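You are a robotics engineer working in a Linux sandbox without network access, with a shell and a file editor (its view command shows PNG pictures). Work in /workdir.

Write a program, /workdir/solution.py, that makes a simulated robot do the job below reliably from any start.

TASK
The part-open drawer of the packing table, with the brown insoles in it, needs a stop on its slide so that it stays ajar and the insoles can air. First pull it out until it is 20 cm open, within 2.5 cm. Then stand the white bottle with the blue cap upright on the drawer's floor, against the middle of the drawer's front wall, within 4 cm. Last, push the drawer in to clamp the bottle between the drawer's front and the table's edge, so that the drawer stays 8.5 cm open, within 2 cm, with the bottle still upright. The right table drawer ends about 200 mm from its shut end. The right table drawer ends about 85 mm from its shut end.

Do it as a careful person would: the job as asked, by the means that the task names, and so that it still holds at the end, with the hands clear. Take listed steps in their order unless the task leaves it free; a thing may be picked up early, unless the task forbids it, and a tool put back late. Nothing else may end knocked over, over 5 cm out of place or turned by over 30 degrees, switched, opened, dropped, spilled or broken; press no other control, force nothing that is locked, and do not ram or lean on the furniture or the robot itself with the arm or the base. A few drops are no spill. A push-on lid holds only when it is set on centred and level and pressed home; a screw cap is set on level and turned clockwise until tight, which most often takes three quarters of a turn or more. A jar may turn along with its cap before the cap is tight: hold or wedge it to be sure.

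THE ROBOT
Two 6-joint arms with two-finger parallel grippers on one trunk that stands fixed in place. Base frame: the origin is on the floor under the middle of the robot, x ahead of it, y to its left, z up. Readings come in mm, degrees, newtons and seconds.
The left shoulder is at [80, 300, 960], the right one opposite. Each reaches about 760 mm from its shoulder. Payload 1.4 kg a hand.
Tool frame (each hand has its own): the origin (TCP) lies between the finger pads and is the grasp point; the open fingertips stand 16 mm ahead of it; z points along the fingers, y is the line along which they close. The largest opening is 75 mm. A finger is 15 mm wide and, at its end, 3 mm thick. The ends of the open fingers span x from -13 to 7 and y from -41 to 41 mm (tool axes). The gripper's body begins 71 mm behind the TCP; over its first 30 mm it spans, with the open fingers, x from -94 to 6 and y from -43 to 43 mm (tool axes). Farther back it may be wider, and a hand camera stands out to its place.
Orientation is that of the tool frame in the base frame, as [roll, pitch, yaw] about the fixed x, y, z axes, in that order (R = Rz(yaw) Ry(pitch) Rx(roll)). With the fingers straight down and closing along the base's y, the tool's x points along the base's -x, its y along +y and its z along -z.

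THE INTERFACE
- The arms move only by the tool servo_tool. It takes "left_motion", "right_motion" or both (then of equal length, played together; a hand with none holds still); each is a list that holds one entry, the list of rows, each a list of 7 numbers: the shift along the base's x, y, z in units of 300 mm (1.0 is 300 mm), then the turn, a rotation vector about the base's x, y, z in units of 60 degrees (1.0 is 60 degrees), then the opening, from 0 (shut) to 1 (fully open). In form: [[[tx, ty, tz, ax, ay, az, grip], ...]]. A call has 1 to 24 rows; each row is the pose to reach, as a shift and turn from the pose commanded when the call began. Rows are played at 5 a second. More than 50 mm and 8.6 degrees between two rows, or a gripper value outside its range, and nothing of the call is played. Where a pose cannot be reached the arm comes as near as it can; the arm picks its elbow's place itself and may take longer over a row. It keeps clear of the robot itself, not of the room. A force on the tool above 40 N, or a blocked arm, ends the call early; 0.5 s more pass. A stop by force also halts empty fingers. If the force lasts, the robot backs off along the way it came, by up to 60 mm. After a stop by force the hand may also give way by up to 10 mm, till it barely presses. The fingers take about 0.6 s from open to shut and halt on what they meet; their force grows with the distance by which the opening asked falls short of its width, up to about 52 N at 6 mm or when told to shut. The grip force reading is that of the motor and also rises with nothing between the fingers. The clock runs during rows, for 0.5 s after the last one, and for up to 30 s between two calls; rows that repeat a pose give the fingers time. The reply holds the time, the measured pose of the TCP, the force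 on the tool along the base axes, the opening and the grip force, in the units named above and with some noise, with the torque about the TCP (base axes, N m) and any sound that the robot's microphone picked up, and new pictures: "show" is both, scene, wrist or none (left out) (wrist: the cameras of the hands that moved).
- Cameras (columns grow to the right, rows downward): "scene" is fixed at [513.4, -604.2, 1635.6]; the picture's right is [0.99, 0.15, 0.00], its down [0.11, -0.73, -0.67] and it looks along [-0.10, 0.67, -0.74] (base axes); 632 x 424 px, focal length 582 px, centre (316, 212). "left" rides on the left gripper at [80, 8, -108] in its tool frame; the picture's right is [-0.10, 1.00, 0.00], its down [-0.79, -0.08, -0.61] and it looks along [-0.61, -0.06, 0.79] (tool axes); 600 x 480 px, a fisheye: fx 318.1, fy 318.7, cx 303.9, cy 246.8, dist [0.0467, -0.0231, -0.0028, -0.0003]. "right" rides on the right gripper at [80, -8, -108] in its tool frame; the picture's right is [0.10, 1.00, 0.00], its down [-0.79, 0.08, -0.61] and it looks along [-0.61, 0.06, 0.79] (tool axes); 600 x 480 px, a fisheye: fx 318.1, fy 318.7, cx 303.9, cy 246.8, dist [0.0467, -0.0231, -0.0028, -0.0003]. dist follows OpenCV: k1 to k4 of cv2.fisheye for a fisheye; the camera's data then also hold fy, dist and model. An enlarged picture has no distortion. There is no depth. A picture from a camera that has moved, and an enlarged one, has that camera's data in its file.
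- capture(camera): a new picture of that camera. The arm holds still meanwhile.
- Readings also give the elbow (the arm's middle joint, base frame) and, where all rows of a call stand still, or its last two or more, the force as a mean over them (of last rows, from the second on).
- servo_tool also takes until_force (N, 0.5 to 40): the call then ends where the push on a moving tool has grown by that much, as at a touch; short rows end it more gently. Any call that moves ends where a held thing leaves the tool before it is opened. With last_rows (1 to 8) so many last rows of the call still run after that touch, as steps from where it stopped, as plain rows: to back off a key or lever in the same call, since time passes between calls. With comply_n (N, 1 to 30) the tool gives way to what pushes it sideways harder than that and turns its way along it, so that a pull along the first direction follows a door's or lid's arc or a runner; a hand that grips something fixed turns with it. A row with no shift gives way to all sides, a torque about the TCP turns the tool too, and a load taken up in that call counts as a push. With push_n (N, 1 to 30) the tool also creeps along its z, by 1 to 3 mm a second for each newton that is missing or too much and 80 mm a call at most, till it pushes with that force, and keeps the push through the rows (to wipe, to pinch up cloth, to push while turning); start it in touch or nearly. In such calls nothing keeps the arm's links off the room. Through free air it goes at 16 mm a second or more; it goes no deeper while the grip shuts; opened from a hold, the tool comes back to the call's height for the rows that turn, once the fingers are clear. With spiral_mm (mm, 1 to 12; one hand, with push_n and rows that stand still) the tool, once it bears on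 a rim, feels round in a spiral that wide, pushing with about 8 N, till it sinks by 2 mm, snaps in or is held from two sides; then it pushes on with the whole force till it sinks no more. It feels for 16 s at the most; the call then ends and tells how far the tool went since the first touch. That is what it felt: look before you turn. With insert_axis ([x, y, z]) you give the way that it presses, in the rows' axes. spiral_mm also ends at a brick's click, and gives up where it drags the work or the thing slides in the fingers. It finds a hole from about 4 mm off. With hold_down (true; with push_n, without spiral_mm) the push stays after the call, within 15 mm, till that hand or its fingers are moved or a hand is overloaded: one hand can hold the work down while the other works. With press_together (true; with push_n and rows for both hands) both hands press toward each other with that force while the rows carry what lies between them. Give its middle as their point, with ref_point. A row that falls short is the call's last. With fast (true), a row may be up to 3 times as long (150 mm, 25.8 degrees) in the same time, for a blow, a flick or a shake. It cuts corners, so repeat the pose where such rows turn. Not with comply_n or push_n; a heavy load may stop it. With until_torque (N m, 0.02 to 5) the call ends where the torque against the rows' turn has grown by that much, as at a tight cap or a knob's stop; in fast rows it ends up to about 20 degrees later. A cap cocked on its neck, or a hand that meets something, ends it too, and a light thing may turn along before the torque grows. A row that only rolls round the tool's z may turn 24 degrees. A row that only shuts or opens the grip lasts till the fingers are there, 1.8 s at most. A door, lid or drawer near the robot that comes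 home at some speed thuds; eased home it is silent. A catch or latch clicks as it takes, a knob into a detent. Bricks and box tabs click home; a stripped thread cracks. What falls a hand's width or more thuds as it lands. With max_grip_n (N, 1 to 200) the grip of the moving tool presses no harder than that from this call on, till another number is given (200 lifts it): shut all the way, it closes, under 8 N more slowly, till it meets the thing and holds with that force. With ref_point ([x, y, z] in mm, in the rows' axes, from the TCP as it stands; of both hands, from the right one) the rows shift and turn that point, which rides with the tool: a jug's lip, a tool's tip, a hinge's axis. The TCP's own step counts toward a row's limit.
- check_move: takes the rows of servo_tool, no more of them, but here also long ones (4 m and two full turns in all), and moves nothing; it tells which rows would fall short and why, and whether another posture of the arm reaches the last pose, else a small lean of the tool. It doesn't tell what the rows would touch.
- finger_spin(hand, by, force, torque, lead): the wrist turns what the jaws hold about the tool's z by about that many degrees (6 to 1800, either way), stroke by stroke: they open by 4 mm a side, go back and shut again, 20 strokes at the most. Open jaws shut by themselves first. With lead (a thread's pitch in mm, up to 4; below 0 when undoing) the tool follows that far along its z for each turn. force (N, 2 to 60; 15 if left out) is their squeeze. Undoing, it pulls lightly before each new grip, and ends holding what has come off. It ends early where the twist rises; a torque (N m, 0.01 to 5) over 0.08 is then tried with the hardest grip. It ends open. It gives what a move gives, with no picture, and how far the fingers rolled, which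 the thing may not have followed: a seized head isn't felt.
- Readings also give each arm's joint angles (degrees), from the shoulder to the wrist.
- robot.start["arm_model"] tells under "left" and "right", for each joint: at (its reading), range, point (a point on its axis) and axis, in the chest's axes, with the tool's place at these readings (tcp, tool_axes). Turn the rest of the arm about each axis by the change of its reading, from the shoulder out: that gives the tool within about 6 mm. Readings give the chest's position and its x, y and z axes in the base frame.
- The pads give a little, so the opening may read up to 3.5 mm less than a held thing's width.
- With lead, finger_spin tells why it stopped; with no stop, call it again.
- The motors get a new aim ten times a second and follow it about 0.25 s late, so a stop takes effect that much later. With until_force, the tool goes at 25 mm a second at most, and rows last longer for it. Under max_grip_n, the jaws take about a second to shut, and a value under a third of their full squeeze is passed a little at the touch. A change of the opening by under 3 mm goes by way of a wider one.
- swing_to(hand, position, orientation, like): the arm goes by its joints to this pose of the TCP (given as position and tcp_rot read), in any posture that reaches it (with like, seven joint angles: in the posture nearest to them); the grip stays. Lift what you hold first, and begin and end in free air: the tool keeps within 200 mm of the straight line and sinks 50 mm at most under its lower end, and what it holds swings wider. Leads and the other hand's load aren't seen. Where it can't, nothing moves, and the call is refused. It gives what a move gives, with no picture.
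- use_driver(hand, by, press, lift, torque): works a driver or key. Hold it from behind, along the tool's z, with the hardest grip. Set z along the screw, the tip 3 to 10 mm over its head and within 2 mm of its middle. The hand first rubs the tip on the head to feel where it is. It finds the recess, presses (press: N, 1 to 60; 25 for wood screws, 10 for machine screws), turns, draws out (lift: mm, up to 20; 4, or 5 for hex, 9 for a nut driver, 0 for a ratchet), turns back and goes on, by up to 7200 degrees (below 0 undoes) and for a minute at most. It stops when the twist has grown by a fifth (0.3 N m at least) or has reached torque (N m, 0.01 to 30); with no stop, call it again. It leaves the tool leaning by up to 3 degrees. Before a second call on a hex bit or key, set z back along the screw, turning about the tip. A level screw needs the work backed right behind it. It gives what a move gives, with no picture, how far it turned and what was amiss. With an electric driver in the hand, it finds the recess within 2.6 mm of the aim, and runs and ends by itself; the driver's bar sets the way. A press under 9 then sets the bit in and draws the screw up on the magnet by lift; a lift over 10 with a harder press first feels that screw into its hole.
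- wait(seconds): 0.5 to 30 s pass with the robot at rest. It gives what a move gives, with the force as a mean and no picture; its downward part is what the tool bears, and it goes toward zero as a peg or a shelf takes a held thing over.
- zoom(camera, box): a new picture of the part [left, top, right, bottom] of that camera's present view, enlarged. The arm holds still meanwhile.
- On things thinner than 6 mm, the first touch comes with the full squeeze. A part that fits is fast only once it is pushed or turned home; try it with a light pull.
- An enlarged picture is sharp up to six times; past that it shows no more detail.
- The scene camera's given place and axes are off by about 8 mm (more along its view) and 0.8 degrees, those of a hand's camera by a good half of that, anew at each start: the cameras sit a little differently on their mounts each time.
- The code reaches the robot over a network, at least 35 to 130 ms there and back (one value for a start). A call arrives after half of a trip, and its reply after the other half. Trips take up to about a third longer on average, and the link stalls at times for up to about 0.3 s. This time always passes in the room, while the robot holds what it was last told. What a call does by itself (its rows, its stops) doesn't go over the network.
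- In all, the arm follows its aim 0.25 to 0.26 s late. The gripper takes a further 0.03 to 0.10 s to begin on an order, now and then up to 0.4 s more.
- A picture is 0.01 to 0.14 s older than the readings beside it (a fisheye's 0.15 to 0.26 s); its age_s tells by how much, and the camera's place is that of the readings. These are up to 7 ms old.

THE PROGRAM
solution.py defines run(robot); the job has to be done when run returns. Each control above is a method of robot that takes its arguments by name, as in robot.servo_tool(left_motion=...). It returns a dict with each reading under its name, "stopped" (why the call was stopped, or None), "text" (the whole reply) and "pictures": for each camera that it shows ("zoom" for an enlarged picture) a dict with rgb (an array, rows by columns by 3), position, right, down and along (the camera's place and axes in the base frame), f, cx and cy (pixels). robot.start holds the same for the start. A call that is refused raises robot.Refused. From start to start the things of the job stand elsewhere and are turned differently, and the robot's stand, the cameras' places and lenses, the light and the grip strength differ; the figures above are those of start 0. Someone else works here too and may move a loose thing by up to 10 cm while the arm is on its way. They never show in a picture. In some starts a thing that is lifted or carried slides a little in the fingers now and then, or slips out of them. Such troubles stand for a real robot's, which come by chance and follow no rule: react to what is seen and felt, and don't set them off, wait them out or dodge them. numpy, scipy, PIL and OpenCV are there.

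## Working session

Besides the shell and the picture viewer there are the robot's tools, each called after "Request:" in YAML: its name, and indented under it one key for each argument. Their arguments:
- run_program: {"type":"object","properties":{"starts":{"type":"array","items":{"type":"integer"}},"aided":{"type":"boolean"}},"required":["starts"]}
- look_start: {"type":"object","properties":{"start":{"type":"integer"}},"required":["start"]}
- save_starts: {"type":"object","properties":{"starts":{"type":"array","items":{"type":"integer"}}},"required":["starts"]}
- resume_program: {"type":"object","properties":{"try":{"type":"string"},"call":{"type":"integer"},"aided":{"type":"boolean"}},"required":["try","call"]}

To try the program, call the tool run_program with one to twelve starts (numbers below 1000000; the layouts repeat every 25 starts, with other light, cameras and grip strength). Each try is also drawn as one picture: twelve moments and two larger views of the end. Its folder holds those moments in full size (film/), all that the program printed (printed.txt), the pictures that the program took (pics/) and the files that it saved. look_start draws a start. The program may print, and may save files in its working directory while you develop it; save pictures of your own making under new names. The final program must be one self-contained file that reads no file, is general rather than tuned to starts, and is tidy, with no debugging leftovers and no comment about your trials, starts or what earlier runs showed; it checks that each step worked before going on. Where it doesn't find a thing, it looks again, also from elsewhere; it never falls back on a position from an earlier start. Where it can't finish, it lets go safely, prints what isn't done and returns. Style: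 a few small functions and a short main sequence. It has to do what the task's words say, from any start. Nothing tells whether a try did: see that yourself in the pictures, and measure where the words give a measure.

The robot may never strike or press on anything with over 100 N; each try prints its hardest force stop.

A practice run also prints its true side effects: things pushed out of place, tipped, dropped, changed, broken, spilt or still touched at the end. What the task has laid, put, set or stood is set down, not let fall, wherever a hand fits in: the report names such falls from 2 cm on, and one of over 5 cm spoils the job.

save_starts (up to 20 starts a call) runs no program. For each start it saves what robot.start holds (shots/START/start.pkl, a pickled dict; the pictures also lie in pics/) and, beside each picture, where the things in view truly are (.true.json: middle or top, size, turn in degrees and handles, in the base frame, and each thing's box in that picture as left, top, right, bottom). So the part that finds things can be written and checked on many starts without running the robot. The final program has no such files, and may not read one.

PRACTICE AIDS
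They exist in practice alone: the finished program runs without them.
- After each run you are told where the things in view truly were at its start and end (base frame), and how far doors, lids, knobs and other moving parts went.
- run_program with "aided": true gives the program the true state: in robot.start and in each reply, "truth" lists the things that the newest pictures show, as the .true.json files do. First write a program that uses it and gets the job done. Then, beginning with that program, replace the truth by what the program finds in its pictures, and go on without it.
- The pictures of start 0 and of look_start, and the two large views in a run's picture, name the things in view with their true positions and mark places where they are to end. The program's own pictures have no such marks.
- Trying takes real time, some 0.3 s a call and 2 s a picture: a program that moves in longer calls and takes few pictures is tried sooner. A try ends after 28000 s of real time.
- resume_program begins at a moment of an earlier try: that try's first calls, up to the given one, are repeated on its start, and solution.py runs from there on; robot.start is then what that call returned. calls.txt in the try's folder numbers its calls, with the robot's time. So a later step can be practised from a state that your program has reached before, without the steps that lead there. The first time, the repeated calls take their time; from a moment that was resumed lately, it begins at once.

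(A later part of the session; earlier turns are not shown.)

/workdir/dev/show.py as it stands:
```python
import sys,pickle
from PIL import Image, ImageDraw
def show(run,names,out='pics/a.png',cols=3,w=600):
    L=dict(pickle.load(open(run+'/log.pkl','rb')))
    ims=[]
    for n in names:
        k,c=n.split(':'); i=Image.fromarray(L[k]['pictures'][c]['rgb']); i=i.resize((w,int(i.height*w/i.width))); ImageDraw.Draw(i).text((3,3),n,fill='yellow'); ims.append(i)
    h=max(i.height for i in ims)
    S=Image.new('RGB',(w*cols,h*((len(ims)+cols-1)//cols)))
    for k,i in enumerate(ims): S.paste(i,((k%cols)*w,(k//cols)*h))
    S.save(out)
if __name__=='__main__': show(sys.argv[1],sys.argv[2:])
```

Request:
run_program:
  starts: [1,3,15,12,21,8]
  aided: true

```text
start 1: the program ran to its end; ended at 88 s after 56 calls; force stops 0; side effects: wash bottle tipped; wash bottle was dropped, not set down; sole wash bottle was let fall 15 cm into its place; picture: runs/006_start1/film.png
truly, at the start (base frame, mm): right table drawer middle [609.0, -20.0, 732.0], slid to 140.0 (shut 0.0, open 340.0); sole wash bottle middle [638.0, -59.0, 919.0], turned -13.0 degrees; lid middle [638.0, -59.0, 993.0], turned -13.0 degrees; right insole middle [645.0, 99.0, 709.0], turned -92.0 degrees; right insole middle [651.0, 101.0, 706.0], turned -89.0 degrees; emergency stop button middle [679.0, -622.0, 929.0], slid to 0.0 (shut 0.0, open 8.0); left insole middle [752.0, -129.0, 706.0], turned -90.0 degrees
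truly, at the end (base frame, mm): right table drawer middle [658.0, -20.0, 732.0], slid to 91.4 (shut 0.0, open 340.0); sole wash bottle middle [598.0, -55.0, 771.0], turned -23.0 degrees; lid middle [539.0, -52.0, 815.0], turned -23.0 degrees; right insole middle [694.0, 99.0, 709.0], turned -92.0 degrees; left insole middle [807.0, -11.0, 706.0], turned -90.0 degrees; small right shoe tongue middle [959.0, 201.0, 908.0], turned to -50.0 degrees (shut 0.0, open -55.0); sponge middle [940.0, 60.0, 856.0]
truly, parts that move: right table drawer slides from 0 (shut) to 340 (open) mm: 140 at the start, 91.4 to 199.1 on the way, 91.4 at the end; emergency stop button slides from 0 (shut) to 8 (open) mm: 0 at the start, 0 to 0 on the way, 0 at the end; detector power button slides from 0 (shut) to 3 (open) mm: -0 at the start, -0 to -0 on the way, -0 at the end; small right shoe strap turns from 0 (shut) to 47 (open) degrees: 22 at the start, 22 to 22 on the way, 22 at the end; small right shoe tongue turns from 0 (shut) to -55 (open) degrees: -50 at the start, -50 to -50 on the way, -50 at the end; small right shoe strap middle turns from 0 (shut) to 43 (open) degrees: 17.9 at the start, 17.9 to 17.9 on the way, 17.9 at the end; small right shoe strap root turns from 0 (shut) to 33 (open) degrees: 8 at the start, 8 to 8 on the way, 8 at the end
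 rot [162.3, 14.8, 84.8] F [-8.2, 4.7, 3.0] gap 11.6 59.3 q [40.5, 57.4, 0.0, 75.8, 23.9, 88.7, -52.1] None
92.6 {'name': 'sole wash bottle', 'centre': [599.0, -55.0, 770.0], 'size': [56.0, 56.0, 158.0], 'yaw': -21.0, 'tilt': 54, 'foot_top_z': [697.0, 844.0]}
left t 76.2 p [483.9, -21.3, 744.9] rot [164.1, 14.4, 85.2] F [-11.0, 5.6, 4.3] gap 11.6 59.3 q [40.3, 58.7, 0.0, 72.9, 27.2, 88.0, -52.2] None
92.4 {'name': 'sole wash bottle', 'centre': [599.0, -55.0, 770.0], 'size': [56.0, 56.0, 158.0], 'yaw': -21.0, 'tilt': 54, 'foot_top_z': [697.0, 844.0]}
left t 77.5 p [484.4, -21.0, 744.5] rot [165.6, 14.4, 85.5] F [-10.3, 4.2, 7.2] gap 11.6 59.0 q [39.9, 59.7, 0.0, 70.4, 29.8, 87.0, -52.2] None
92.4 {'name': 'sole wash bottle', 'centre': [599.0, -55.0, 770.0], 'size': [56.0, 56.0, 158.0], 'yaw': -21.0, 'tilt': 54, 'foot_top_z': [697.0, 844.0]}
left t 78.7 p [484.7, -20.7, 744.0] rot [167.4, 14.2, 85.9] F [-13.9, 6.1, 8.0] gap 11.6 59.4 q [39.6, 61.0, 0.0, 67.4, 33.0, 86.1, -52.3] None
92.3 {'name': 'sole wash bottle', 'centre': [599.0, -55.0, 770.0], 'size': [56.0, 56.0, 158.0], 'yaw': -21.0, 'tilt': 54, 'foot_top_z': [697.0, 844.0]}
left t 79.9 p [485.1, -20.5, 743.6] rot [169.2, 14.1, 86.3] F [-15.0, 5.9, 8.6] gap 11.6 58.7 q [39.2, 62.5, 0.0, 64.1, 36.3, 85.1, -52.4] None
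92.2 {'name': 'sole wash bottle', 'centre': [599.0, -55.0, 770.0], 'size': [56.0, 56.0, 158.0], 'yaw': -21.0, 'tilt': 54, 'foot_top_z': [697.0, 844.0]}
left t 81.2 p [485.6, -20.4, 743.4] rot [170.9, 13.9, 86.7] F [-16.3, 5.4, 8.2] gap 11.6 58.4 q [38.9, 64.1, 0.0, 60.7, 39.6, 84.2, -52.5] None
92.1 {'name': 'sole wash bottle', 'centre': [599.0, -55.0, 770.0], 'size': [56.0, 56.0, 158.0], 'yaw': -21.0, 'tilt': 54, 'foot_top_z': [697.0, 844.0]}
left t 83.0 p [484.1, -20.1, 742.1] rot [170.7, 13.1, 86.6] F [-17.9, 5.1, 8.0] gap 32.5 0.0 q [39.2, 64.3, 0.0, 60.7, 39.8, 85.0, -52.5] None
left t 84.8 p [497.4, 10.8, 857.2] rot [160.4, 15.8, 84.5] F [3.5, -3.1, 0.5] gap 33.6 0.0 q [36.6, 43.3, 0.0, 75.4, 36.5, 87.3, -55.6] None
go [523. 190. 900.]
left t 87.2 p [523.1, 195.5, 908.3] rot [179.0, 14.2, 90.2] F [1.4, -1.0, 1.0] gap 75.1 0.0 q [13.0, 47.7, 0.0, 52.3, 75.7, 76.4, -76.2] None
go [523. 190. 900.]
left t 88.2 p [522.2, 191.0, 899.9] rot [180.0, 14.9, 89.7] F [-3.8, 0.5, 0.2] gap 75.1 0.1 q [13.2, 48.8, 0.0, 52.3, 75.5, 75.5, -76.7] None
91.4 {'name': 'sole wash bottle', 'centre': [598.0, -55.0, 771.0], 'size': [56.0, 56.0, 158.0], 'yaw': -23.0, 'tilt': 53, 'foot_top_z': [697.0, 845.0]}

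start 3: the program ran to its end; ended at 88 s after 56 calls; force stops 0; side effects: none; picture: runs/006_start3/film.png
truly, at the start (base frame, mm): right table drawer middle [659.0, 80.0, 732.0], slid to 140.0 (shut 0.0, open 340.0); sole wash bottle middle [701.0, 23.0, 919.0], turned -157.0 degrees; inside of the right drawer top [733.0, 80.0, 704.0], turned -90.0 degrees; right insole middle [695.0, 199.0, 709.0], turned -92.0 degrees; right insole middle [701.0, 201.0, 706.0], turned -89.0 degrees; emergency stop button middle [729.0, -522.0, 929.0], slid to 0.0 (shut 0.0, open 8.0); lid middle [701.0, 23.0, 993.0], turned -157.0 degrees; red stop button middle [729.0, -588.0, 912.0], slid to -0.0 (shut 0.0, open 4.0)
truly, at the end (base frame, mm): right table drawer middle [716.0, 80.0, 732.0], slid to 82.8 (shut 0.0, open 340.0); sole wash bottle middle [621.0, 92.0, 783.0], turned -165.0 degrees; inside of the right drawer top [790.0, 80.0, 704.0], turned -90.0 degrees; lid middle [621.0, 92.0, 858.0], turned -165.0 degrees; right insole middle [752.0, 199.0, 709.0], turned -92.0 degrees; left insole middle [866.0, 89.0, 706.0], turned -90.0 degrees; sponge middle [990.0, 160.0, 856.0]; small right shoe tongue middle [1009.0, 301.0, 908.0], turned to -50.0 degrees (shut 0.0, open -55.0); small right shoe of junior size middle [1029.0, 300.0, 884.0], turned -93.0 degrees; left insole middle [860.0, -29.0, 706.0], turned -90.0 degrees; emergency stop button middle [729.0, -522.0, 929.0], slid to 0.0 (shut 0.0, open 8.0); small left shoe tongue middle [1012.0, 428.0, 920.0], turned to -0.0 degrees (shut 0.0, open -55.0)
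truly, parts that move: right table drawer slides from 0 (shut) to 340 (open) mm: 140 at the start, 82.8 to 199.4 on the way, 82.8 at the end; emergency stop button slides from 0 (shut) to 8 (open) mm: 0 at the start, 0 to 0 on the way, 0 at the end; red stop button slides from 0 (shut) to 4 (open) mm: -0 at the start, -0 to -0 on the way, -0 at the end; detector power button slides from 0 (shut) to 3 (open) mm: -0 at the start, -0 to -0 on the way, -0 at the end; small right shoe tongue turns from 0 (shut) to -55 (open) degrees: -50 at the start, -50 to -50 on the way, -50 at the end; small left shoe tongue turns from 0 (shut) to -55 (open) degrees: -0 at the start, -0 to -0 on the way, -0 at the end
, 744.2] rot [163.6, 15.2, 89.2] F [-10.0, 3.3, 3.7] gap 10.8 54.9 q [27.0, 55.3, 0.0, 79.9, 23.3, 84.2, -60.5] None
88.9 {'name': 'sole wash bottle', 'centre': [621.0, 92.0, 783.0], 'size': [56.0, 56.0, 158.0], 'yaw': -162.0, 'tilt': 0, 'foot_top_z': [704.0, 862.0]}
left t 76.4 p [540.5, 83.1, 744.0] rot [164.1, 15.1, 89.4] F [-10.6, 3.0, 3.9] gap 10.8 55.5 q [26.5, 56.8, 0.0, 76.9, 25.3, 83.9, -60.8] None
82.8 {'name': 'sole wash bottle', 'centre': [621.0, 92.0, 783.0], 'size': [56.0, 56.0, 158.0], 'yaw': -165.0, 'tilt': 1, 'foot_top_z': [704.0, 863.0]}
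left t 77.6 p [540.9, 84.1, 743.1] rot [165.9, 15.0, 89.9] F [-11.6, 3.4, 5.1] gap 10.8 54.8 q [26.2, 58.1, 0.0, 73.9, 28.6, 83.2, -60.9] None
82.8 {'name': 'sole wash bottle', 'centre': [621.0, 92.0, 783.0], 'size': [56.0, 56.0, 158.0], 'yaw': -165.0, 'tilt': 1, 'foot_top_z': [704.0, 863.0]}
left t 78.8 p [541.1, 84.5, 742.4] rot [167.6, 14.8, 90.3] F [-12.5, 3.3, 7.0] gap 10.8 54.7 q [25.9, 59.4, 0.0, 71.0, 31.8, 82.6, -60.9] None
82.8 {'name': 'sole wash bottle', 'centre': [621.0, 92.0, 783.0], 'size': [56.0, 56.0, 158.0], 'yaw': -165.0, 'tilt': 1, 'foot_top_z': [704.0, 863.0]}
left t 80.1 p [541.4, 84.8, 741.7] rot [169.7, 14.5, 90.9] F [-12.2, 2.8, 7.7] gap 10.8 55.3 q [25.7, 61.3, 0.0, 66.9, 36.0, 81.9, -61.0] None
82.8 {'name': 'sole wash bottle', 'centre': [621.0, 92.0, 783.0], 'size': [56.0, 56.0, 158.0], 'yaw': -165.0, 'tilt': 1, 'foot_top_z': [704.0, 863.0]}
left t 81.3 p [541.4, 84.8, 741.0] rot [171.3, 14.2, 91.3] F [-15.1, 4.4, 7.7] gap 10.8 55.0 q [25.5, 62.9, 0.0, 63.6, 39.2, 81.4, -61.1] None
82.8 {'name': 'sole wash bottle', 'centre': [621.0, 92.0, 783.0], 'size': [56.0, 56.0, 158.0], 'yaw': -165.0, 'tilt': 1, 'foot_top_z': [704.0, 863.0]}
left t 82.9 p [535.8, 86.1, 739.7] rot [172.2, 12.8, 90.1] F [-14.8, 2.5, 8.3] gap 32.7 0.0 q [25.9, 63.0, 0.0, 63.6, 40.7, 82.1, -62.2] None
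left t 84.7 p [547.3, 109.5, 854.1] rot [160.5, 15.0, 84.5] F [5.0, -3.0, 0.4] gap 33.9 0.2 q [23.5, 42.6, 0.0, 77.1, 36.9, 82.6, -67.9] None
go [573. 290. 900.]
left t 86.7 p [604.7, 275.9, 912.0] rot [167.9, 14.7, 87.3] F [-15.1, -0.3, -6.4] gap 75.0 0.0 q [2.7, 60.6, 0.0, 28.7, 78.2, 75.7, -86.8] None
go [573. 290. 900.]
left t 87.5 p [602.7, 276.1, 899.9] rot [169.0, 14.6, 87.3] F [-13.9, 0.1, -6.7] gap 75.0 0.0 q [2.6, 60.9, 0.0, 30.7, 77.1, 75.6, -87.2] None
82.8 {'name': 'sole wash bottle', 'centre': [621.0, 92.0, 783.0], 'size': [56.0, 56.0, 158.0], 'yaw': -165.0, 'tilt': 1, 'foot_top_z': [704.0, 863.0]}

start 15: the program ran to its end; ended at 90 s after 56 calls; force stops 0; side effects: none; picture: runs/006_start15/film.png
truly, at the start (base frame, mm): right table drawer middle [559.0, 30.0, 732.0], slid to 140.0 (shut 0.0, open 340.0); sole wash bottle middle [616.0, -17.0, 919.0], turned 18.0 degrees; inside of the right drawer top [633.0, 30.0, 704.0], turned -90.0 degrees; right insole middle [595.0, 149.0, 709.0], turned -92.0 degrees; right insole middle [601.0, 151.0, 706.0], turned -89.0 degrees; emergency stop button middle [629.0, -572.0, 929.0], slid to 0.0 (shut 0.0, open 8.0); lid middle [616.0, -17.0, 993.0], turned 18.0 degrees; red stop button middle [629.0, -638.0, 912.0], slid to -0.0 (shut 0.0, open 4.0); left insole middle [702.0, -79.0, 706.0], turned -90.0 degrees; left insole middle [708.0, 39.0, 706.0], turned -90.0 degrees
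truly, at the end (base frame, mm): right table drawer middle [653.0, 30.0, 732.0], slid to 46.2 (shut 0.0, open 340.0); sole wash bottle middle [570.0, -13.0, 919.0], turned 18.0 degrees; inside of the right drawer top [727.0, 30.0, 704.0], turned -90.0 degrees; lid middle [570.0, -13.0, 993.0], turned 18.0 degrees; right insole middle [689.0, 149.0, 709.0], turned -92.0 degrees; emergency stop button middle [629.0, -572.0, 929.0], slid to 0.0 (shut 0.0, open 8.0); left insole middle [802.0, 39.0, 706.0], turned -90.0 degrees; sponge middle [890.0, 110.0, 856.0]; small right shoe of junior size middle [929.0, 250.0, 884.0], turned -93.0 degrees
truly, parts that move: right table drawer slides from 0 (shut) to 340 (open) mm: 140 at the start, 46.2 to 198.3 on the way, 46.2 at the end; emergency stop button slides from 0 (shut) to 8 (open) mm: 0 at the start, 0 to 0 on the way, 0 at the end; red stop button slides from 0 (shut) to 4 (open) mm: -0 at the start, -0 to -0 on the way, -0 at the end; detector power button slides from 0 (shut) to 3 (open) mm: -0 at the start, -0 to -0 on the way, -0 at the end
p [437.7, 32.0, 742.3] rot [162.8, 16.1, 88.4] F [-7.9, 4.0, 3.9] gap 11.2 54.3 q [38.9, 45.2, 0.0, 101.2, 10.3, 88.2, -49.8] None
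85.0 {'name': 'sole wash bottle', 'centre': [570.0, -13.0, 919.0], 'size': [56.0, 56.0, 158.0], 'yaw': 18.0, 'tilt': 0, 'foot_top_z': [840.0, 998.0]}
left t 78.0 p [445.4, 32.2, 742.4] rot [162.8, 16.1, 88.5] F [-8.3, 3.0, 3.8] gap 11.2 54.3 q [38.2, 46.2, 0.0, 99.3, 11.3, 88.0, -50.5] None
77.4 {'name': 'sole wash bottle', 'centre': [570.0, -13.0, 919.0], 'size': [56.0, 56.0, 158.0], 'yaw': 18.0, 'tilt': 0, 'foot_top_z': [840.0, 998.0]}
left t 79.3 p [454.0, 32.1, 742.1] rot [162.9, 16.0, 88.5] F [-8.7, 4.5, 3.7] gap 11.2 54.4 q [37.5, 47.3, 0.0, 96.9, 12.6, 87.7, -51.1] None
68.8 {'name': 'sole wash bottle', 'centre': [570.0, -13.0, 919.0], 'size': [56.0, 56.0, 158.0], 'yaw': 18.0, 'tilt': 0, 'foot_top_z': [840.0, 998.0]}
left t 80.5 p [461.7, 32.3, 742.4] rot [163.0, 16.0, 88.5] F [-7.8, 3.2, 3.5] gap 11.2 54.0 q [36.9, 48.4, 0.0, 94.7, 13.9, 87.4, -51.7] None
61.2 {'name': 'sole wash bottle', 'centre': [570.0, -13.0, 919.0], 'size': [56.0, 56.0, 158.0], 'yaw': 18.0, 'tilt': 0, 'foot_top_z': [840.0, 998.0]}
left t 81.8 p [469.1, 32.6, 742.3] rot [163.1, 16.0, 88.6] F [-10.0, 5.5, 4.0] gap 11.2 54.0 q [36.3, 49.5, 0.0, 92.6, 15.1, 87.1, -52.2] None
54.0 {'name': 'sole wash bottle', 'centre': [570.0, -13.0, 919.0], 'size': [56.0, 56.0, 158.0], 'yaw': 18.0, 'tilt': 0, 'foot_top_z': [840.0, 998.0]}
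left t 83.1 p [475.9, 32.6, 742.3] rot [163.2, 15.9, 88.6] F [-8.9, 4.2, 3.7] gap 11.2 53.8 q [35.8, 50.5, 0.0, 90.5, 16.3, 86.9, -52.7] None
47.3 {'name': 'sole wash bottle', 'centre': [570.0, -13.0, 919.0], 'size': [56.0, 56.0, 158.0], 'yaw': 18.0, 'tilt': 0, 'foot_top_z': [840.0, 998.0]}
left t 84.7 p [479.9, 31.3, 741.6] rot [162.5, 15.0, 85.8] F [-4.5, 2.7, 1.5] gap 33.9 0.0 q [35.8, 51.1, 0.0, 89.5, 16.7, 87.0, -55.5] None
left t 86.6 p [449.4, 61.2, 855.9] rot [160.6, 15.3, 84.3] F [3.5, -3.1, -1.3] gap 34.2 0.0 q [35.0, 29.0, 0.0, 99.2, 27.4, 86.9, -57.4] None
go [474. 240. 900.]
left t 88.9 p [471.5, 244.0, 905.6] rot [179.2, 14.5, 89.9] F [-8.2, 0.4, -1.5] gap 74.8 0.1 q [8.0, 31.9, 0.0, 79.3, 66.0, 75.8, -81.7] None
go [474. 240. 900.]
left t 89.9 p [475.5, 240.8, 900.2] rot [-179.9, 14.9, 89.9] F [-2.4, 0.5, -0.7] gap 74.8 0.2 q [8.1, 33.9, 0.0, 77.3, 66.8, 75.3, -81.7] None
46.2 {'name': 'sole wash bottle', 'centre': [570.0, -13.0, 919.0], 'size': [56.0, 56.0, 158.0], 'yaw': 18.0, 'tilt': 0, 'foot_top_z': [840.0, 998.0]}

start 12: the program ran to its end; ended at 86 s after 56 calls; force stops 0; side effects: none; picture: runs/006_start12/film.png
truly, at the start (base frame, mm): right table drawer middle [609.0, 30.0, 732.0], slid to 140.0 (shut 0.0, open 340.0); sole wash bottle middle [666.0, -41.0, 919.0], turned 175.0 degrees; right insole middle [645.0, 149.0, 709.0], turned -92.0 degrees; right insole middle [651.0, 151.0, 706.0], turned -89.0 degrees; lid middle [666.0, -41.0, 993.0], turned 175.0 degrees; emergency stop button middle [679.0, -572.0, 929.0], slid to 0.0 (shut 0.0, open 8.0); red stop button middle [679.0, -638.0, 912.0], slid to -0.0 (shut 0.0, open 4.0)
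truly, at the end (base frame, mm): right table drawer middle [665.0, 30.0, 732.0], slid to 84.3 (shut 0.0, open 340.0); sole wash bottle middle [570.0, 37.0, 783.0], turned 173.0 degrees; inside of the right drawer top [739.0, 30.0, 704.0], turned -90.0 degrees; lid middle [570.0, 37.0, 858.0], turned 173.0 degrees; right insole middle [701.0, 149.0, 709.0], turned -92.0 degrees; left insole middle [814.0, 39.0, 706.0], turned -90.0 degrees; sponge middle [940.0, 110.0, 856.0]; emergency stop button middle [679.0, -572.0, 929.0], slid to 0.0 (shut 0.0, open 8.0); small right shoe of junior size middle [979.0, 250.0, 884.0], turned -93.0 degrees
truly, parts that move: right table drawer slides from 0 (shut) to 340 (open) mm: 140 at the start, 84.3 to 198.1 on the way, 84.3 at the end; emergency stop button slides from 0 (shut) to 8 (open) mm: 0 at the start, 0 to 0 on the way, 0 at the end; red stop button slides from 0 (shut) to 4 (open) mm: -0 at the start, -0 to -0 on the way, -0 at the end; detector power button slides from 0 (shut) to 3 (open) mm: -0 at the start, -0 to -0 on the way, -0 at the end; small right shoe strap root turns from 0 (shut) to 33 (open) degrees: 8 at the start, 8 to 8 on the way, 8 at the end
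.8, 31.1, 745.2] rot [162.0, 14.2, 85.3] F [-9.1, 3.3, 4.7] gap 11.9 57.3 q [35.5, 51.9, 0.0, 87.0, 18.4, 87.6, -56.5] None
87.3 {'name': 'sole wash bottle', 'centre': [570.0, 37.0, 783.0], 'size': [56.0, 56.0, 158.0], 'yaw': 174.0, 'tilt': 0, 'foot_top_z': [704.0, 862.0]}
left t 74.5 p [491.0, 31.5, 745.0] rot [163.0, 14.0, 85.5] F [-10.4, 3.4, 5.2] gap 11.9 57.3 q [35.1, 52.9, 0.0, 84.7, 20.7, 87.1, -56.7] None
84.4 {'name': 'sole wash bottle', 'centre': [570.0, 37.0, 783.0], 'size': [56.0, 56.0, 158.0], 'yaw': 173.0, 'tilt': 0, 'foot_top_z': [704.0, 862.0]}
left t 75.7 p [491.5, 31.6, 745.2] rot [164.7, 14.0, 86.0] F [-12.1, 4.8, 6.4] gap 11.9 56.4 q [34.8, 53.8, 0.0, 82.3, 23.6, 86.2, -56.7] None
84.4 {'name': 'sole wash bottle', 'centre': [570.0, 37.0, 783.0], 'size': [56.0, 56.0, 158.0], 'yaw': 173.0, 'tilt': 0, 'foot_top_z': [704.0, 862.0]}
left t 76.8 p [492.0, 31.5, 745.3] rot [166.6, 13.9, 86.5] F [-14.3, 5.6, 8.3] gap 11.9 56.9 q [34.5, 55.0, 0.0, 79.3, 27.0, 85.4, -56.6] None
84.4 {'name': 'sole wash bottle', 'centre': [570.0, 37.0, 783.0], 'size': [56.0, 56.0, 158.0], 'yaw': 173.0, 'tilt': 0, 'foot_top_z': [704.0, 862.0]}
left t 78.0 p [492.5, 31.7, 745.5] rot [168.4, 13.9, 87.0] F [-16.3, 5.6, 8.6] gap 11.9 56.8 q [34.1, 56.1, 0.0, 76.5, 30.2, 84.3, -56.6] None
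84.3 {'name': 'sole wash bottle', 'centre': [570.0, 37.0, 783.0], 'size': [56.0, 56.0, 158.0], 'yaw': 173.0, 'tilt': 0, 'foot_top_z': [704.0, 862.0]}
left t 79.2 p [493.0, 31.5, 745.8] rot [170.2, 13.9, 87.5] F [-17.4, 5.5, 10.4] gap 11.9 56.8 q [33.8, 57.4, 0.0, 73.7, 33.3, 83.5, -56.6] None
84.3 {'name': 'sole wash bottle', 'centre': [570.0, 37.0, 783.0], 'size': [56.0, 56.0, 158.0], 'yaw': 173.0, 'tilt': 0, 'foot_top_z': [704.0, 862.0]}
left t 80.8 p [500.2, 30.4, 743.1] rot [168.5, 13.4, 87.0] F [-10.7, 0.5, 7.7] gap 32.9 0.0 q [33.8, 58.3, 0.0, 72.9, 32.1, 84.6, -57.1] None
left t 82.5 p [502.1, 58.6, 859.7] rot [159.9, 15.7, 84.1] F [3.7, -2.6, -0.3] gap 33.8 0.1 q [31.4, 37.6, 0.0, 84.7, 32.8, 85.4, -60.7] None
go [524. 240. 900.]
left t 84.8 p [521.2, 247.9, 904.3] rot [179.3, 13.7, 90.1] F [-10.6, 0.4, -1.8] gap 74.5 0.0 q [6.9, 45.2, 0.0, 57.6, 74.8, 76.5, -82.6] None
go [524. 240. 900.]
left t 85.8 p [525.0, 240.7, 900.7] rot [-179.8, 14.8, 89.8] F [-7.4, 0.2, -2.2] gap 74.5 0.0 q [7.2, 47.6, 0.0, 54.2, 76.5, 75.3, -82.7] None
84.3 {'name': 'sole wash bottle', 'centre': [570.0, 37.0, 783.0], 'size': [56.0, 56.0, 158.0], 'yaw': 173.0, 'tilt': 0, 'foot_top_z': [704.0, 862.0]}

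start 21: the program ran to its end; ended at 87 s after 56 calls; force stops 0; side effects: none; picture: runs/006_start21/film.png
truly, at the start (base frame, mm): right table drawer middle [609.0, -20.0, 732.0], slid to 140.0 (shut 0.0, open 340.0); sole wash bottle middle [656.0, -88.0, 919.0], turned 98.0 degrees; lid middle [656.0, -88.0, 993.0], turned 98.0 degrees; right insole middle [645.0, 99.0, 709.0], turned -92.0 degrees; right insole middle [651.0, 101.0, 706.0], turned -89.0 degrees; emergency stop button middle [679.0, -622.0, 929.0], slid to 0.0 (shut 0.0, open 8.0); left insole middle [752.0, -129.0, 706.0], turned -90.0 degrees
truly, at the end (base frame, mm): right table drawer middle [666.0, -20.0, 732.0], slid to 82.8 (shut 0.0, open 340.0); sole wash bottle middle [571.0, -9.0, 783.0], turned 105.0 degrees; inside of the right drawer top [740.0, -20.0, 704.0], turned -90.0 degrees; lid middle [571.0, -9.0, 858.0], turned 105.0 degrees; right insole middle [702.0, 99.0, 709.0], turned -92.0 degrees; left insole middle [815.0, -11.0, 706.0], turned -90.0 degrees; sponge middle [940.0, 60.0, 856.0]; small right shoe of junior size middle [979.0, 200.0, 884.0], turned -93.0 degrees
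truly, parts that move: right table drawer slides from 0 (shut) to 340 (open) mm: 140 at the start, 82.8 to 198.4 on the way, 82.8 at the end; emergency stop button slides from 0 (shut) to 8 (open) mm: 0 at the start, 0 to 0 on the way, 0 at the end; detector power button slides from 0 (shut) to 3 (open) mm: -0 at the start, -0 to -0 on the way, -0 at the end; small right shoe strap turns from 0 (shut) to 47 (open) degrees: 22 at the start, 22 to 22 on the way, 22 at the end; small right shoe strap middle turns from 0 (shut) to 43 (open) degrees: 17.9 at the start, 17.9 to 17.9 on the way, 17.9 at the end; small right shoe strap root turns from 0 (shut) to 33 (open) degrees: 8 at the start, 8 to 8 on the way, 8 at the end
0.4, 745.1] rot [162.6, 15.3, 86.0] F [-7.8, 4.2, 3.3] gap 11.9 51.1 q [40.0, 58.0, 0.0, 74.7, 24.4, 88.4, -51.3] None
87.3 {'name': 'sole wash bottle', 'centre': [571.0, -9.0, 783.0], 'size': [56.0, 56.0, 158.0], 'yaw': 105.0, 'tilt': 0, 'foot_top_z': [704.0, 862.0]}
left t 75.7 p [492.3, -20.2, 745.1] rot [163.1, 15.2, 86.1] F [-10.1, 4.6, 3.4] gap 11.9 51.4 q [39.6, 59.1, 0.0, 72.3, 26.1, 88.0, -51.7] None
82.8 {'name': 'sole wash bottle', 'centre': [571.0, -9.0, 783.0], 'size': [56.0, 56.0, 158.0], 'yaw': 105.0, 'tilt': 0, 'foot_top_z': [704.0, 862.0]}
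left t 76.9 p [492.7, -20.1, 744.9] rot [165.1, 14.9, 86.6] F [-12.2, 5.3, 5.3] gap 11.9 51.0 q [39.2, 60.5, 0.0, 68.9, 29.7, 87.1, -51.7] None
82.8 {'name': 'sole wash bottle', 'centre': [571.0, -9.0, 783.0], 'size': [56.0, 56.0, 158.0], 'yaw': 105.0, 'tilt': 0, 'foot_top_z': [704.0, 862.0]}
left t 78.1 p [493.1, -19.9, 744.6] rot [166.9, 14.8, 87.0] F [-13.1, 4.8, 5.8] gap 11.9 51.2 q [38.9, 61.9, 0.0, 65.7, 33.1, 86.1, -51.7] None
82.8 {'name': 'sole wash bottle', 'centre': [571.0, -9.0, 783.0], 'size': [56.0, 56.0, 158.0], 'yaw': 105.0, 'tilt': 0, 'foot_top_z': [704.0, 862.0]}
left t 79.3 p [493.5, -19.8, 744.4] rot [168.4, 14.6, 87.4] F [-15.6, 5.5, 7.4] gap 11.9 51.0 q [38.6, 63.2, 0.0, 62.8, 36.0, 85.3, -51.7] None
82.8 {'name': 'sole wash bottle', 'centre': [571.0, -9.0, 783.0], 'size': [56.0, 56.0, 158.0], 'yaw': 105.0, 'tilt': 0, 'foot_top_z': [704.0, 862.0]}
left t 80.5 p [494.0, -19.5, 744.1] rot [170.2, 14.5, 87.9] F [-16.7, 5.4, 8.3] gap 11.9 51.0 q [38.3, 64.9, 0.0, 59.1, 39.6, 84.3, -51.8] None
82.8 {'name': 'sole wash bottle', 'centre': [571.0, -9.0, 783.0], 'size': [56.0, 56.0, 158.0], 'yaw': 105.0, 'tilt': 0, 'foot_top_z': [704.0, 862.0]}
left t 82.1 p [494.8, -19.3, 744.2] rot [169.4, 13.3, 87.5] F [-16.1, 5.2, 7.1] gap 32.8 0.2 q [38.6, 65.1, 0.0, 58.7, 39.8, 85.8, -52.0] None
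left t 83.9 p [501.0, 9.8, 858.5] rot [160.0, 15.8, 84.4] F [4.2, -3.2, -0.1] gap 33.9 0.1 q [36.5, 43.7, 0.0, 74.4, 36.6, 87.5, -55.7] None
go [524. 190. 900.]
left t 86.1 p [524.5, 198.0, 906.6] rot [179.1, 14.0, 90.0] F [-4.6, 1.2, -0.2] gap 75.0 0.1 q [12.8, 48.1, 0.0, 52.1, 75.8, 76.6, -76.6] None
go [524. 190. 900.]
left t 87.1 p [524.4, 192.0, 901.4] rot [-179.8, 15.0, 89.8] F [-6.3, 1.0, -1.0] gap 75.0 0.1 q [13.0, 49.6, 0.0, 50.5, 76.6, 75.3, -76.8] None
82.8 {'name': 'sole wash bottle', 'centre': [571.0, -9.0, 783.0], 'size': [56.0, 56.0, 158.0], 'yaw': 105.0, 'tilt': 0, 'foot_top_z': [704.0, 862.0]}

start 8: the program ran to its end; ended at 90 s after 56 calls; force stops 0; side effects: none; picture: runs/006_start8/film.png
truly, at the start (base frame, mm): right table drawer middle [659.0, 30.0, 732.0], slid to 140.0 (shut 0.0, open 340.0); sole wash bottle middle [717.0, -8.0, 919.0], turned -168.0 degrees; right insole middle [695.0, 149.0, 709.0], turned -92.0 degrees; right insole middle [701.0, 151.0, 706.0], turned -89.0 degrees; emergency stop button middle [729.0, -572.0, 929.0], slid to 0.0 (shut 0.0, open 8.0); lid middle [717.0, -8.0, 993.0], turned -168.0 degrees
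truly, at the end (base frame, mm): right table drawer middle [716.0, 30.0, 732.0], slid to 82.8 (shut 0.0, open 340.0); sole wash bottle middle [621.0, 31.0, 783.0], turned -165.0 degrees; inside of the right drawer top [790.0, 30.0, 704.0], turned -90.0 degrees; lid middle [621.0, 31.0, 858.0], turned -165.0 degrees; right insole middle [752.0, 149.0, 709.0], turned -92.0 degrees; left insole middle [866.0, 39.0, 706.0], turned -90.0 degrees; sponge middle [990.0, 110.0, 856.0]
truly, parts that move: right table drawer slides from 0 (shut) to 340 (open) mm: 140 at the start, 82.8 to 200.3 on the way, 82.8 at the end; emergency stop button slides from 0 (shut) to 8 (open) mm: 0 at the start, 0 to 0 on the way, 0 at the end; detector power button slides from 0 (shut) to 3 (open) mm: -0 at the start, -0 to -0 on the way, -0 at the end; small right shoe strap turns from 0 (shut) to 47 (open) degrees: 22 at the start, 22 to 22 on the way, 22 at the end
 27.1, 745.3] rot [162.4, 14.7, 86.3] F [-8.6, 4.1, 2.8] gap 11.7 50.8 q [32.5, 60.8, 0.0, 69.0, 27.7, 86.2, -58.1] None
87.3 {'name': 'sole wash bottle', 'centre': [621.0, 31.0, 783.0], 'size': [56.0, 56.0, 158.0], 'yaw': -165.0, 'tilt': 0, 'foot_top_z': [704.0, 862.0]}
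left t 78.6 p [540.8, 27.3, 745.1] rot [163.1, 14.6, 86.5] F [-10.6, 4.1, 4.4] gap 11.7 51.3 q [32.2, 62.3, 0.0, 65.8, 30.1, 85.8, -58.3] None
82.8 {'name': 'sole wash bottle', 'centre': [621.0, 31.0, 783.0], 'size': [56.0, 56.0, 158.0], 'yaw': -165.0, 'tilt': 0, 'foot_top_z': [704.0, 862.0]}
left t 79.8 p [541.1, 27.6, 744.8] rot [164.8, 14.6, 86.9] F [-11.6, 4.4, 4.8] gap 11.7 50.8 q [31.9, 63.6, 0.0, 62.7, 33.3, 85.1, -58.4] None
82.8 {'name': 'sole wash bottle', 'centre': [621.0, 31.0, 783.0], 'size': [56.0, 56.0, 158.0], 'yaw': -165.0, 'tilt': 0, 'foot_top_z': [704.0, 862.0]}
left t 81.1 p [541.4, 27.8, 744.6] rot [166.6, 14.4, 87.4] F [-13.9, 4.0, 6.7] gap 11.7 50.9 q [31.6, 65.4, 0.0, 58.7, 37.2, 84.3, -58.4] None
82.8 {'name': 'sole wash bottle', 'centre': [621.0, 31.0, 783.0], 'size': [56.0, 56.0, 158.0], 'yaw': -165.0, 'tilt': 0, 'foot_top_z': [704.0, 862.0]}
left t 82.4 p [541.7, 28.1, 744.2] rot [168.4, 14.4, 87.8] F [-16.1, 3.6, 7.9] gap 11.7 51.0 q [31.3, 67.2, 0.0, 54.8, 40.8, 83.4, -58.4] None
82.8 {'name': 'sole wash bottle', 'centre': [621.0, 31.0, 783.0], 'size': [56.0, 56.0, 158.0], 'yaw': -165.0, 'tilt': 0, 'foot_top_z': [704.0, 862.0]}
left t 83.6 p [542.1, 28.1, 743.8] rot [170.4, 14.3, 88.4] F [-16.6, 4.7, 8.1] gap 11.7 51.2 q [31.0, 69.5, 0.0, 49.7, 45.3, 82.5, -58.4] None
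82.8 {'name': 'sole wash bottle', 'centre': [621.0, 31.0, 783.0], 'size': [56.0, 56.0, 158.0], 'yaw': -165.0, 'tilt': 0, 'foot_top_z': [704.0, 862.0]}
left t 85.3 p [540.5, 28.9, 742.4] rot [170.5, 13.2, 87.8] F [-13.5, 1.7, 7.7] gap 32.5 0.0 q [31.3, 69.9, 0.0, 49.3, 46.0, 83.3, -59.0] None
left t 87.1 p [548.6, 60.3, 857.4] rot [160.0, 15.3, 84.7] F [5.2, -3.5, 0.4] gap 33.8 0.0 q [28.6, 47.4, 0.0, 68.2, 39.9, 84.7, -62.8] None
go [572. 240. 900.]
left t 89.2 p [567.3, 229.6, 902.2] rot [177.3, 14.1, 89.6] F [-10.1, 1.0, -2.0] gap 74.9 0.1 q [8.3, 63.2, 0.0, 24.7, 87.3, 76.4, -81.2] None
go [572. 240. 900.]
left t 90.1 p [567.2, 229.1, 901.0] rot [177.3, 14.1, 89.4] F [-5.4, 0.3, 0.3] gap 74.9 0.1 q [8.3, 63.1, 0.0, 25.1, 87.1, 76.4, -81.4] None
82.8 {'name': 'sole wash bottle', 'centre': [621.0, 31.0, 783.0], 'size': [56.0, 56.0, 158.0], 'yaw': -165.0, 'tilt': 0, 'foot_top_z': [704.0, 862.0]}
```

```bash
cd /workdir; for s in 1 15; do echo == $s; grep -E '^right|sole wash' runs/006_start$s/printed.txt | head -26 | sed -e 's/q \[.*\]//' -e "s/'name': 'sole wash bottle', //" -e "s/'size': \[56.0, 56.0, 158.0\], //" | cut -c1-150; done; python3 dev/show.py runs/006_start1 C2:right C4:right D0:right D0:scene D1l:left O1:left
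```

```text
== 1
right t 27.9 p [518.8, -109.2, 996.4] rot [177.4, 75.1, -159.6] F [-1.6, -1.4, 2.6] gap 75.1 0.1  None
right t 28.9 p [518.1, -108.8, 993.2] rot [-178.3, 75.3, -156.0] F [-1.1, -1.0, 1.8] gap 75.1 0.0  None
right t 30.4 p [579.2, -83.6, 989.4] rot [-178.9, 75.1, -156.3] F [-7.3, -1.5, -0.5] gap 75.1 0.0  None
right t 31.4 p [583.7, -81.6, 992.2] rot [-179.0, 75.0, -156.4] F [-4.2, -2.5, 0.5] gap 75.1 0.1  None
right t 32.6 p [637.9, -59.1, 994.7] rot [-179.6, 75.3, -157.1] F [-6.3, -1.2, -0.4] gap 75.1 0.2  None
right t 33.7 p [638.2, -58.7, 993.3] rot [179.6, 75.1, -157.9] F [-2.7, -0.9, 0.0] gap 75.1 0.1  None
right t 36.7 p [638.8, -60.1, 991.3] rot [178.4, 74.5, -159.0] F [-1.6, -0.8, 0.8] gap 31.0 35.3  None
right t 38.7 p [638.5, -59.1, 1006.6] rot [178.8, 69.9, -158.6] F [-4.8, -1.3, -3.3] gap 31.0 34.6  None
{'centre': [631.0, -57.0, 933.0], 'yaw': -13.0, 'tilt': 6, 'foot_top_z': [851.0, 1016.0]}
right t 41.0 p [550.9, -30.0, 1031.6] rot [-179.8, 76.5, -155.0] F [-4.9, -2.0, -1.9] gap 0.0 3.3  stopped in row 9 (right hand): the held thing left 
right t 42.4 p [489.3, -20.7, 1007.9] rot [-179.3, 74.0, -154.0] F [4.0, 1.7, 0.3] gap 0.0 3.2  None
{'centre': [492.0, -57.0, 771.0], 'yaw': -28.0, 'tilt': 54, 'foot_top_z': [696.0, 845.0]}
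right t 45.3 p [472.8, -18.5, 883.3] rot [-179.6, 75.8, -155.0] F [1.9, 0.6, 2.8] gap 0.0 3.3  None
right t 46.3 p [472.5, -20.3, 871.4] rot [179.4, 75.3, -155.6] F [-1.3, -0.1, 2.9] gap 0.0 3.3  None
{'centre': [492.0, -57.0, 771.0], 'yaw': -28.0, 'tilt': 54, 'foot_top_z': [696.0, 845.0]}
right t 47.9 p [463.9, -21.0, 865.7] rot [179.1, 75.0, -155.6] F [0.8, 0.2, 2.0] gap 0.0 3.0  None
right t 48.9 p [460.9, -18.9, 865.3] rot [-179.9, 74.9, -154.9] F [1.4, 0.7, -0.1] gap 0.0 3.0  None
{'centre': [492.0, -57.0, 771.0], 'yaw': -28.0, 'tilt': 54, 'foot_top_z': [696.0, 845.0]}
right t 50.7 p [459.7, -19.8, 849.8] rot [-179.5, 74.5, -154.5] F [-0.5, -0.4, 3.2] gap 0.0 3.8  None
right t 52.3 p [459.7, -20.1, 836.5] rot [-179.7, 74.7, -154.7] F [1.3, -0.1, 2.5] gap 0.0 3.5  None
{'centre': [492.0, -57.0, 771.0], 'yaw': -28.0, 'tilt': 54, 'foot_top_z': [696.0, 845.0]}
right t 54.4 p [459.9, -20.1, 836.5] rot [-179.9, 75.2, -155.1] F [0.3, 0.4, 2.0] gap 75.1 0.0  None
right t 56.0 p [393.3, -52.5, 885.3] rot [-179.6, 75.4, -154.5] F [2.5, 1.5, -3.2] gap 75.1 0.1  None
right t 58.2 p [374.4, -250.4, 948.3] rot [-179.7, 44.0, -170.4] F [-0.9, 0.8, -2.2] gap 75.1 0.1  None
{'centre': [492.0, -57.0, 771.0], 'yaw': -28.0, 'tilt': 54, 'foot_top_z': [696.0, 845.0]}
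107.8 {'centre': [584.0, -55.0, 771.0], 'yaw': -21.0, 'tilt': 54, 'foot_top_z': [698.0, 844.0]}
== 15
right t 27.9 p [500.3, -76.3, 995.9] rot [178.5, 75.2, -154.3] F [-0.9, -0.9, 0.1] gap 75.0 0.1  None
right t 28.9 p [500.1, -75.7, 992.3] rot [179.4, 75.1, -153.4] F [0.2, -0.6, 2.1] gap 75.0 0.1  None
right t 30.4 p [560.6, -45.4, 991.4] rot [-179.6, 75.4, -153.0] F [-4.6, -2.4, -0.5] gap 75.0 0.1  None
right t 31.5 p [563.0, -44.1, 992.3] rot [-179.3, 74.9, -152.4] F [-3.2, -2.6, -0.6] gap 75.0 0.1  None
right t 32.8 p [616.0, -16.7, 993.9] rot [-179.3, 75.0, -152.4] F [-6.1, -2.1, -0.1] gap 75.0 0.1  None
right t 33.8 p [616.4, -16.8, 992.6] rot [180.0, 74.9, -153.2] F [-2.8, -1.0, -0.5] gap 75.0 0.0  None
right t 37.0 p [616.5, -16.4, 990.5] rot [-179.4, 74.7, -152.3] F [-3.3, -2.0, 0.0] gap 31.1 32.2  None
right t 39.0 p [615.0, -17.5, 1000.0] rot [-179.6, 69.7, -152.5] F [-4.0, -0.1, -4.6] gap 31.1 31.8  None
{'centre': [607.0, -19.0, 927.0], 'yaw': 18.0, 'tilt': 5, 'foot_top_z': [845.0, 1009.0]}
right t 41.4 p [524.9, 12.8, 1033.0] rot [-178.4, 76.4, -152.5] F [-2.9, -2.1, -0.7] gap 0.0 0.0  stopped in row 9 (right hand): the held thing left t
right t 42.8 p [441.5, 31.9, 1010.2] rot [-178.3, 74.5, -152.6] F [3.1, 2.7, 1.3] gap 0.0 0.0  None
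{'centre': [570.0, -13.0, 919.0], 'yaw': 18.0, 'tilt': 0, 'foot_top_z': [840.0, 998.0]}
right t 45.7 p [425.9, 29.3, 880.6] rot [179.7, 75.5, -155.6] F [0.3, -0.5, 1.3] gap 0.0 0.0  None
right t 46.8 p [424.0, 29.8, 871.9] rot [179.3, 75.1, -155.9] F [2.1, 1.3, 0.5] gap 0.0 0.1  None
{'centre': [570.0, -13.0, 919.0], 'yaw': 18.0, 'tilt': 0, 'foot_top_z': [840.0, 998.0]}
right t 48.4 p [410.9, 30.0, 866.2] rot [179.0, 75.0, -156.0] F [0.1, 0.5, 2.3] gap 0.0 0.0  None
right t 49.5 p [411.1, 29.6, 865.8] rot [179.2, 74.9, -155.8] F [0.2, 0.3, 1.1] gap 0.0 0.1  None
{'centre': [570.0, -13.0, 919.0], 'yaw': 18.0, 'tilt': 0, 'foot_top_z': [840.0, 998.0]}
right t 51.3 p [410.5, 29.1, 850.8] rot [179.9, 74.5, -155.1] F [-1.0, -0.6, 1.7] gap 0.0 0.0  None
right t 53.1 p [410.7, 28.5, 835.0] rot [179.8, 74.6, -155.3] F [-0.5, -1.1, 3.8] gap 0.0 0.0  None
{'centre': [570.0, -13.0, 919.0], 'yaw': 18.0, 'tilt': 0, 'foot_top_z': [840.0, 998.0]}
right t 55.3 p [410.1, 28.9, 835.4] rot [179.7, 74.7, -155.4] F [0.5, -0.5, 1.0] gap 74.5 0.0  None
right t 56.9 p [343.0, -1.4, 884.0] rot [179.3, 75.0, -155.4] F [1.9, 1.1, -2.3] gap 74.5 0.0  None
right t 59.6 p [377.0, -252.4, 949.9] rot [-179.1, 45.1, -169.9] F [-3.2, 0.3, -0.6] gap 74.5 0.1  None
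{'centre': [570.0, -13.0, 919.0], 'yaw': 18.0, 'tilt': 0, 'foot_top_z': [840.0, 998.0]}
99.9 {'centre': [570.0, -13.0, 919.0], 'yaw': 18.0, 'tilt': 0, 'foot_top_z': [840.0, 998.0]}
```

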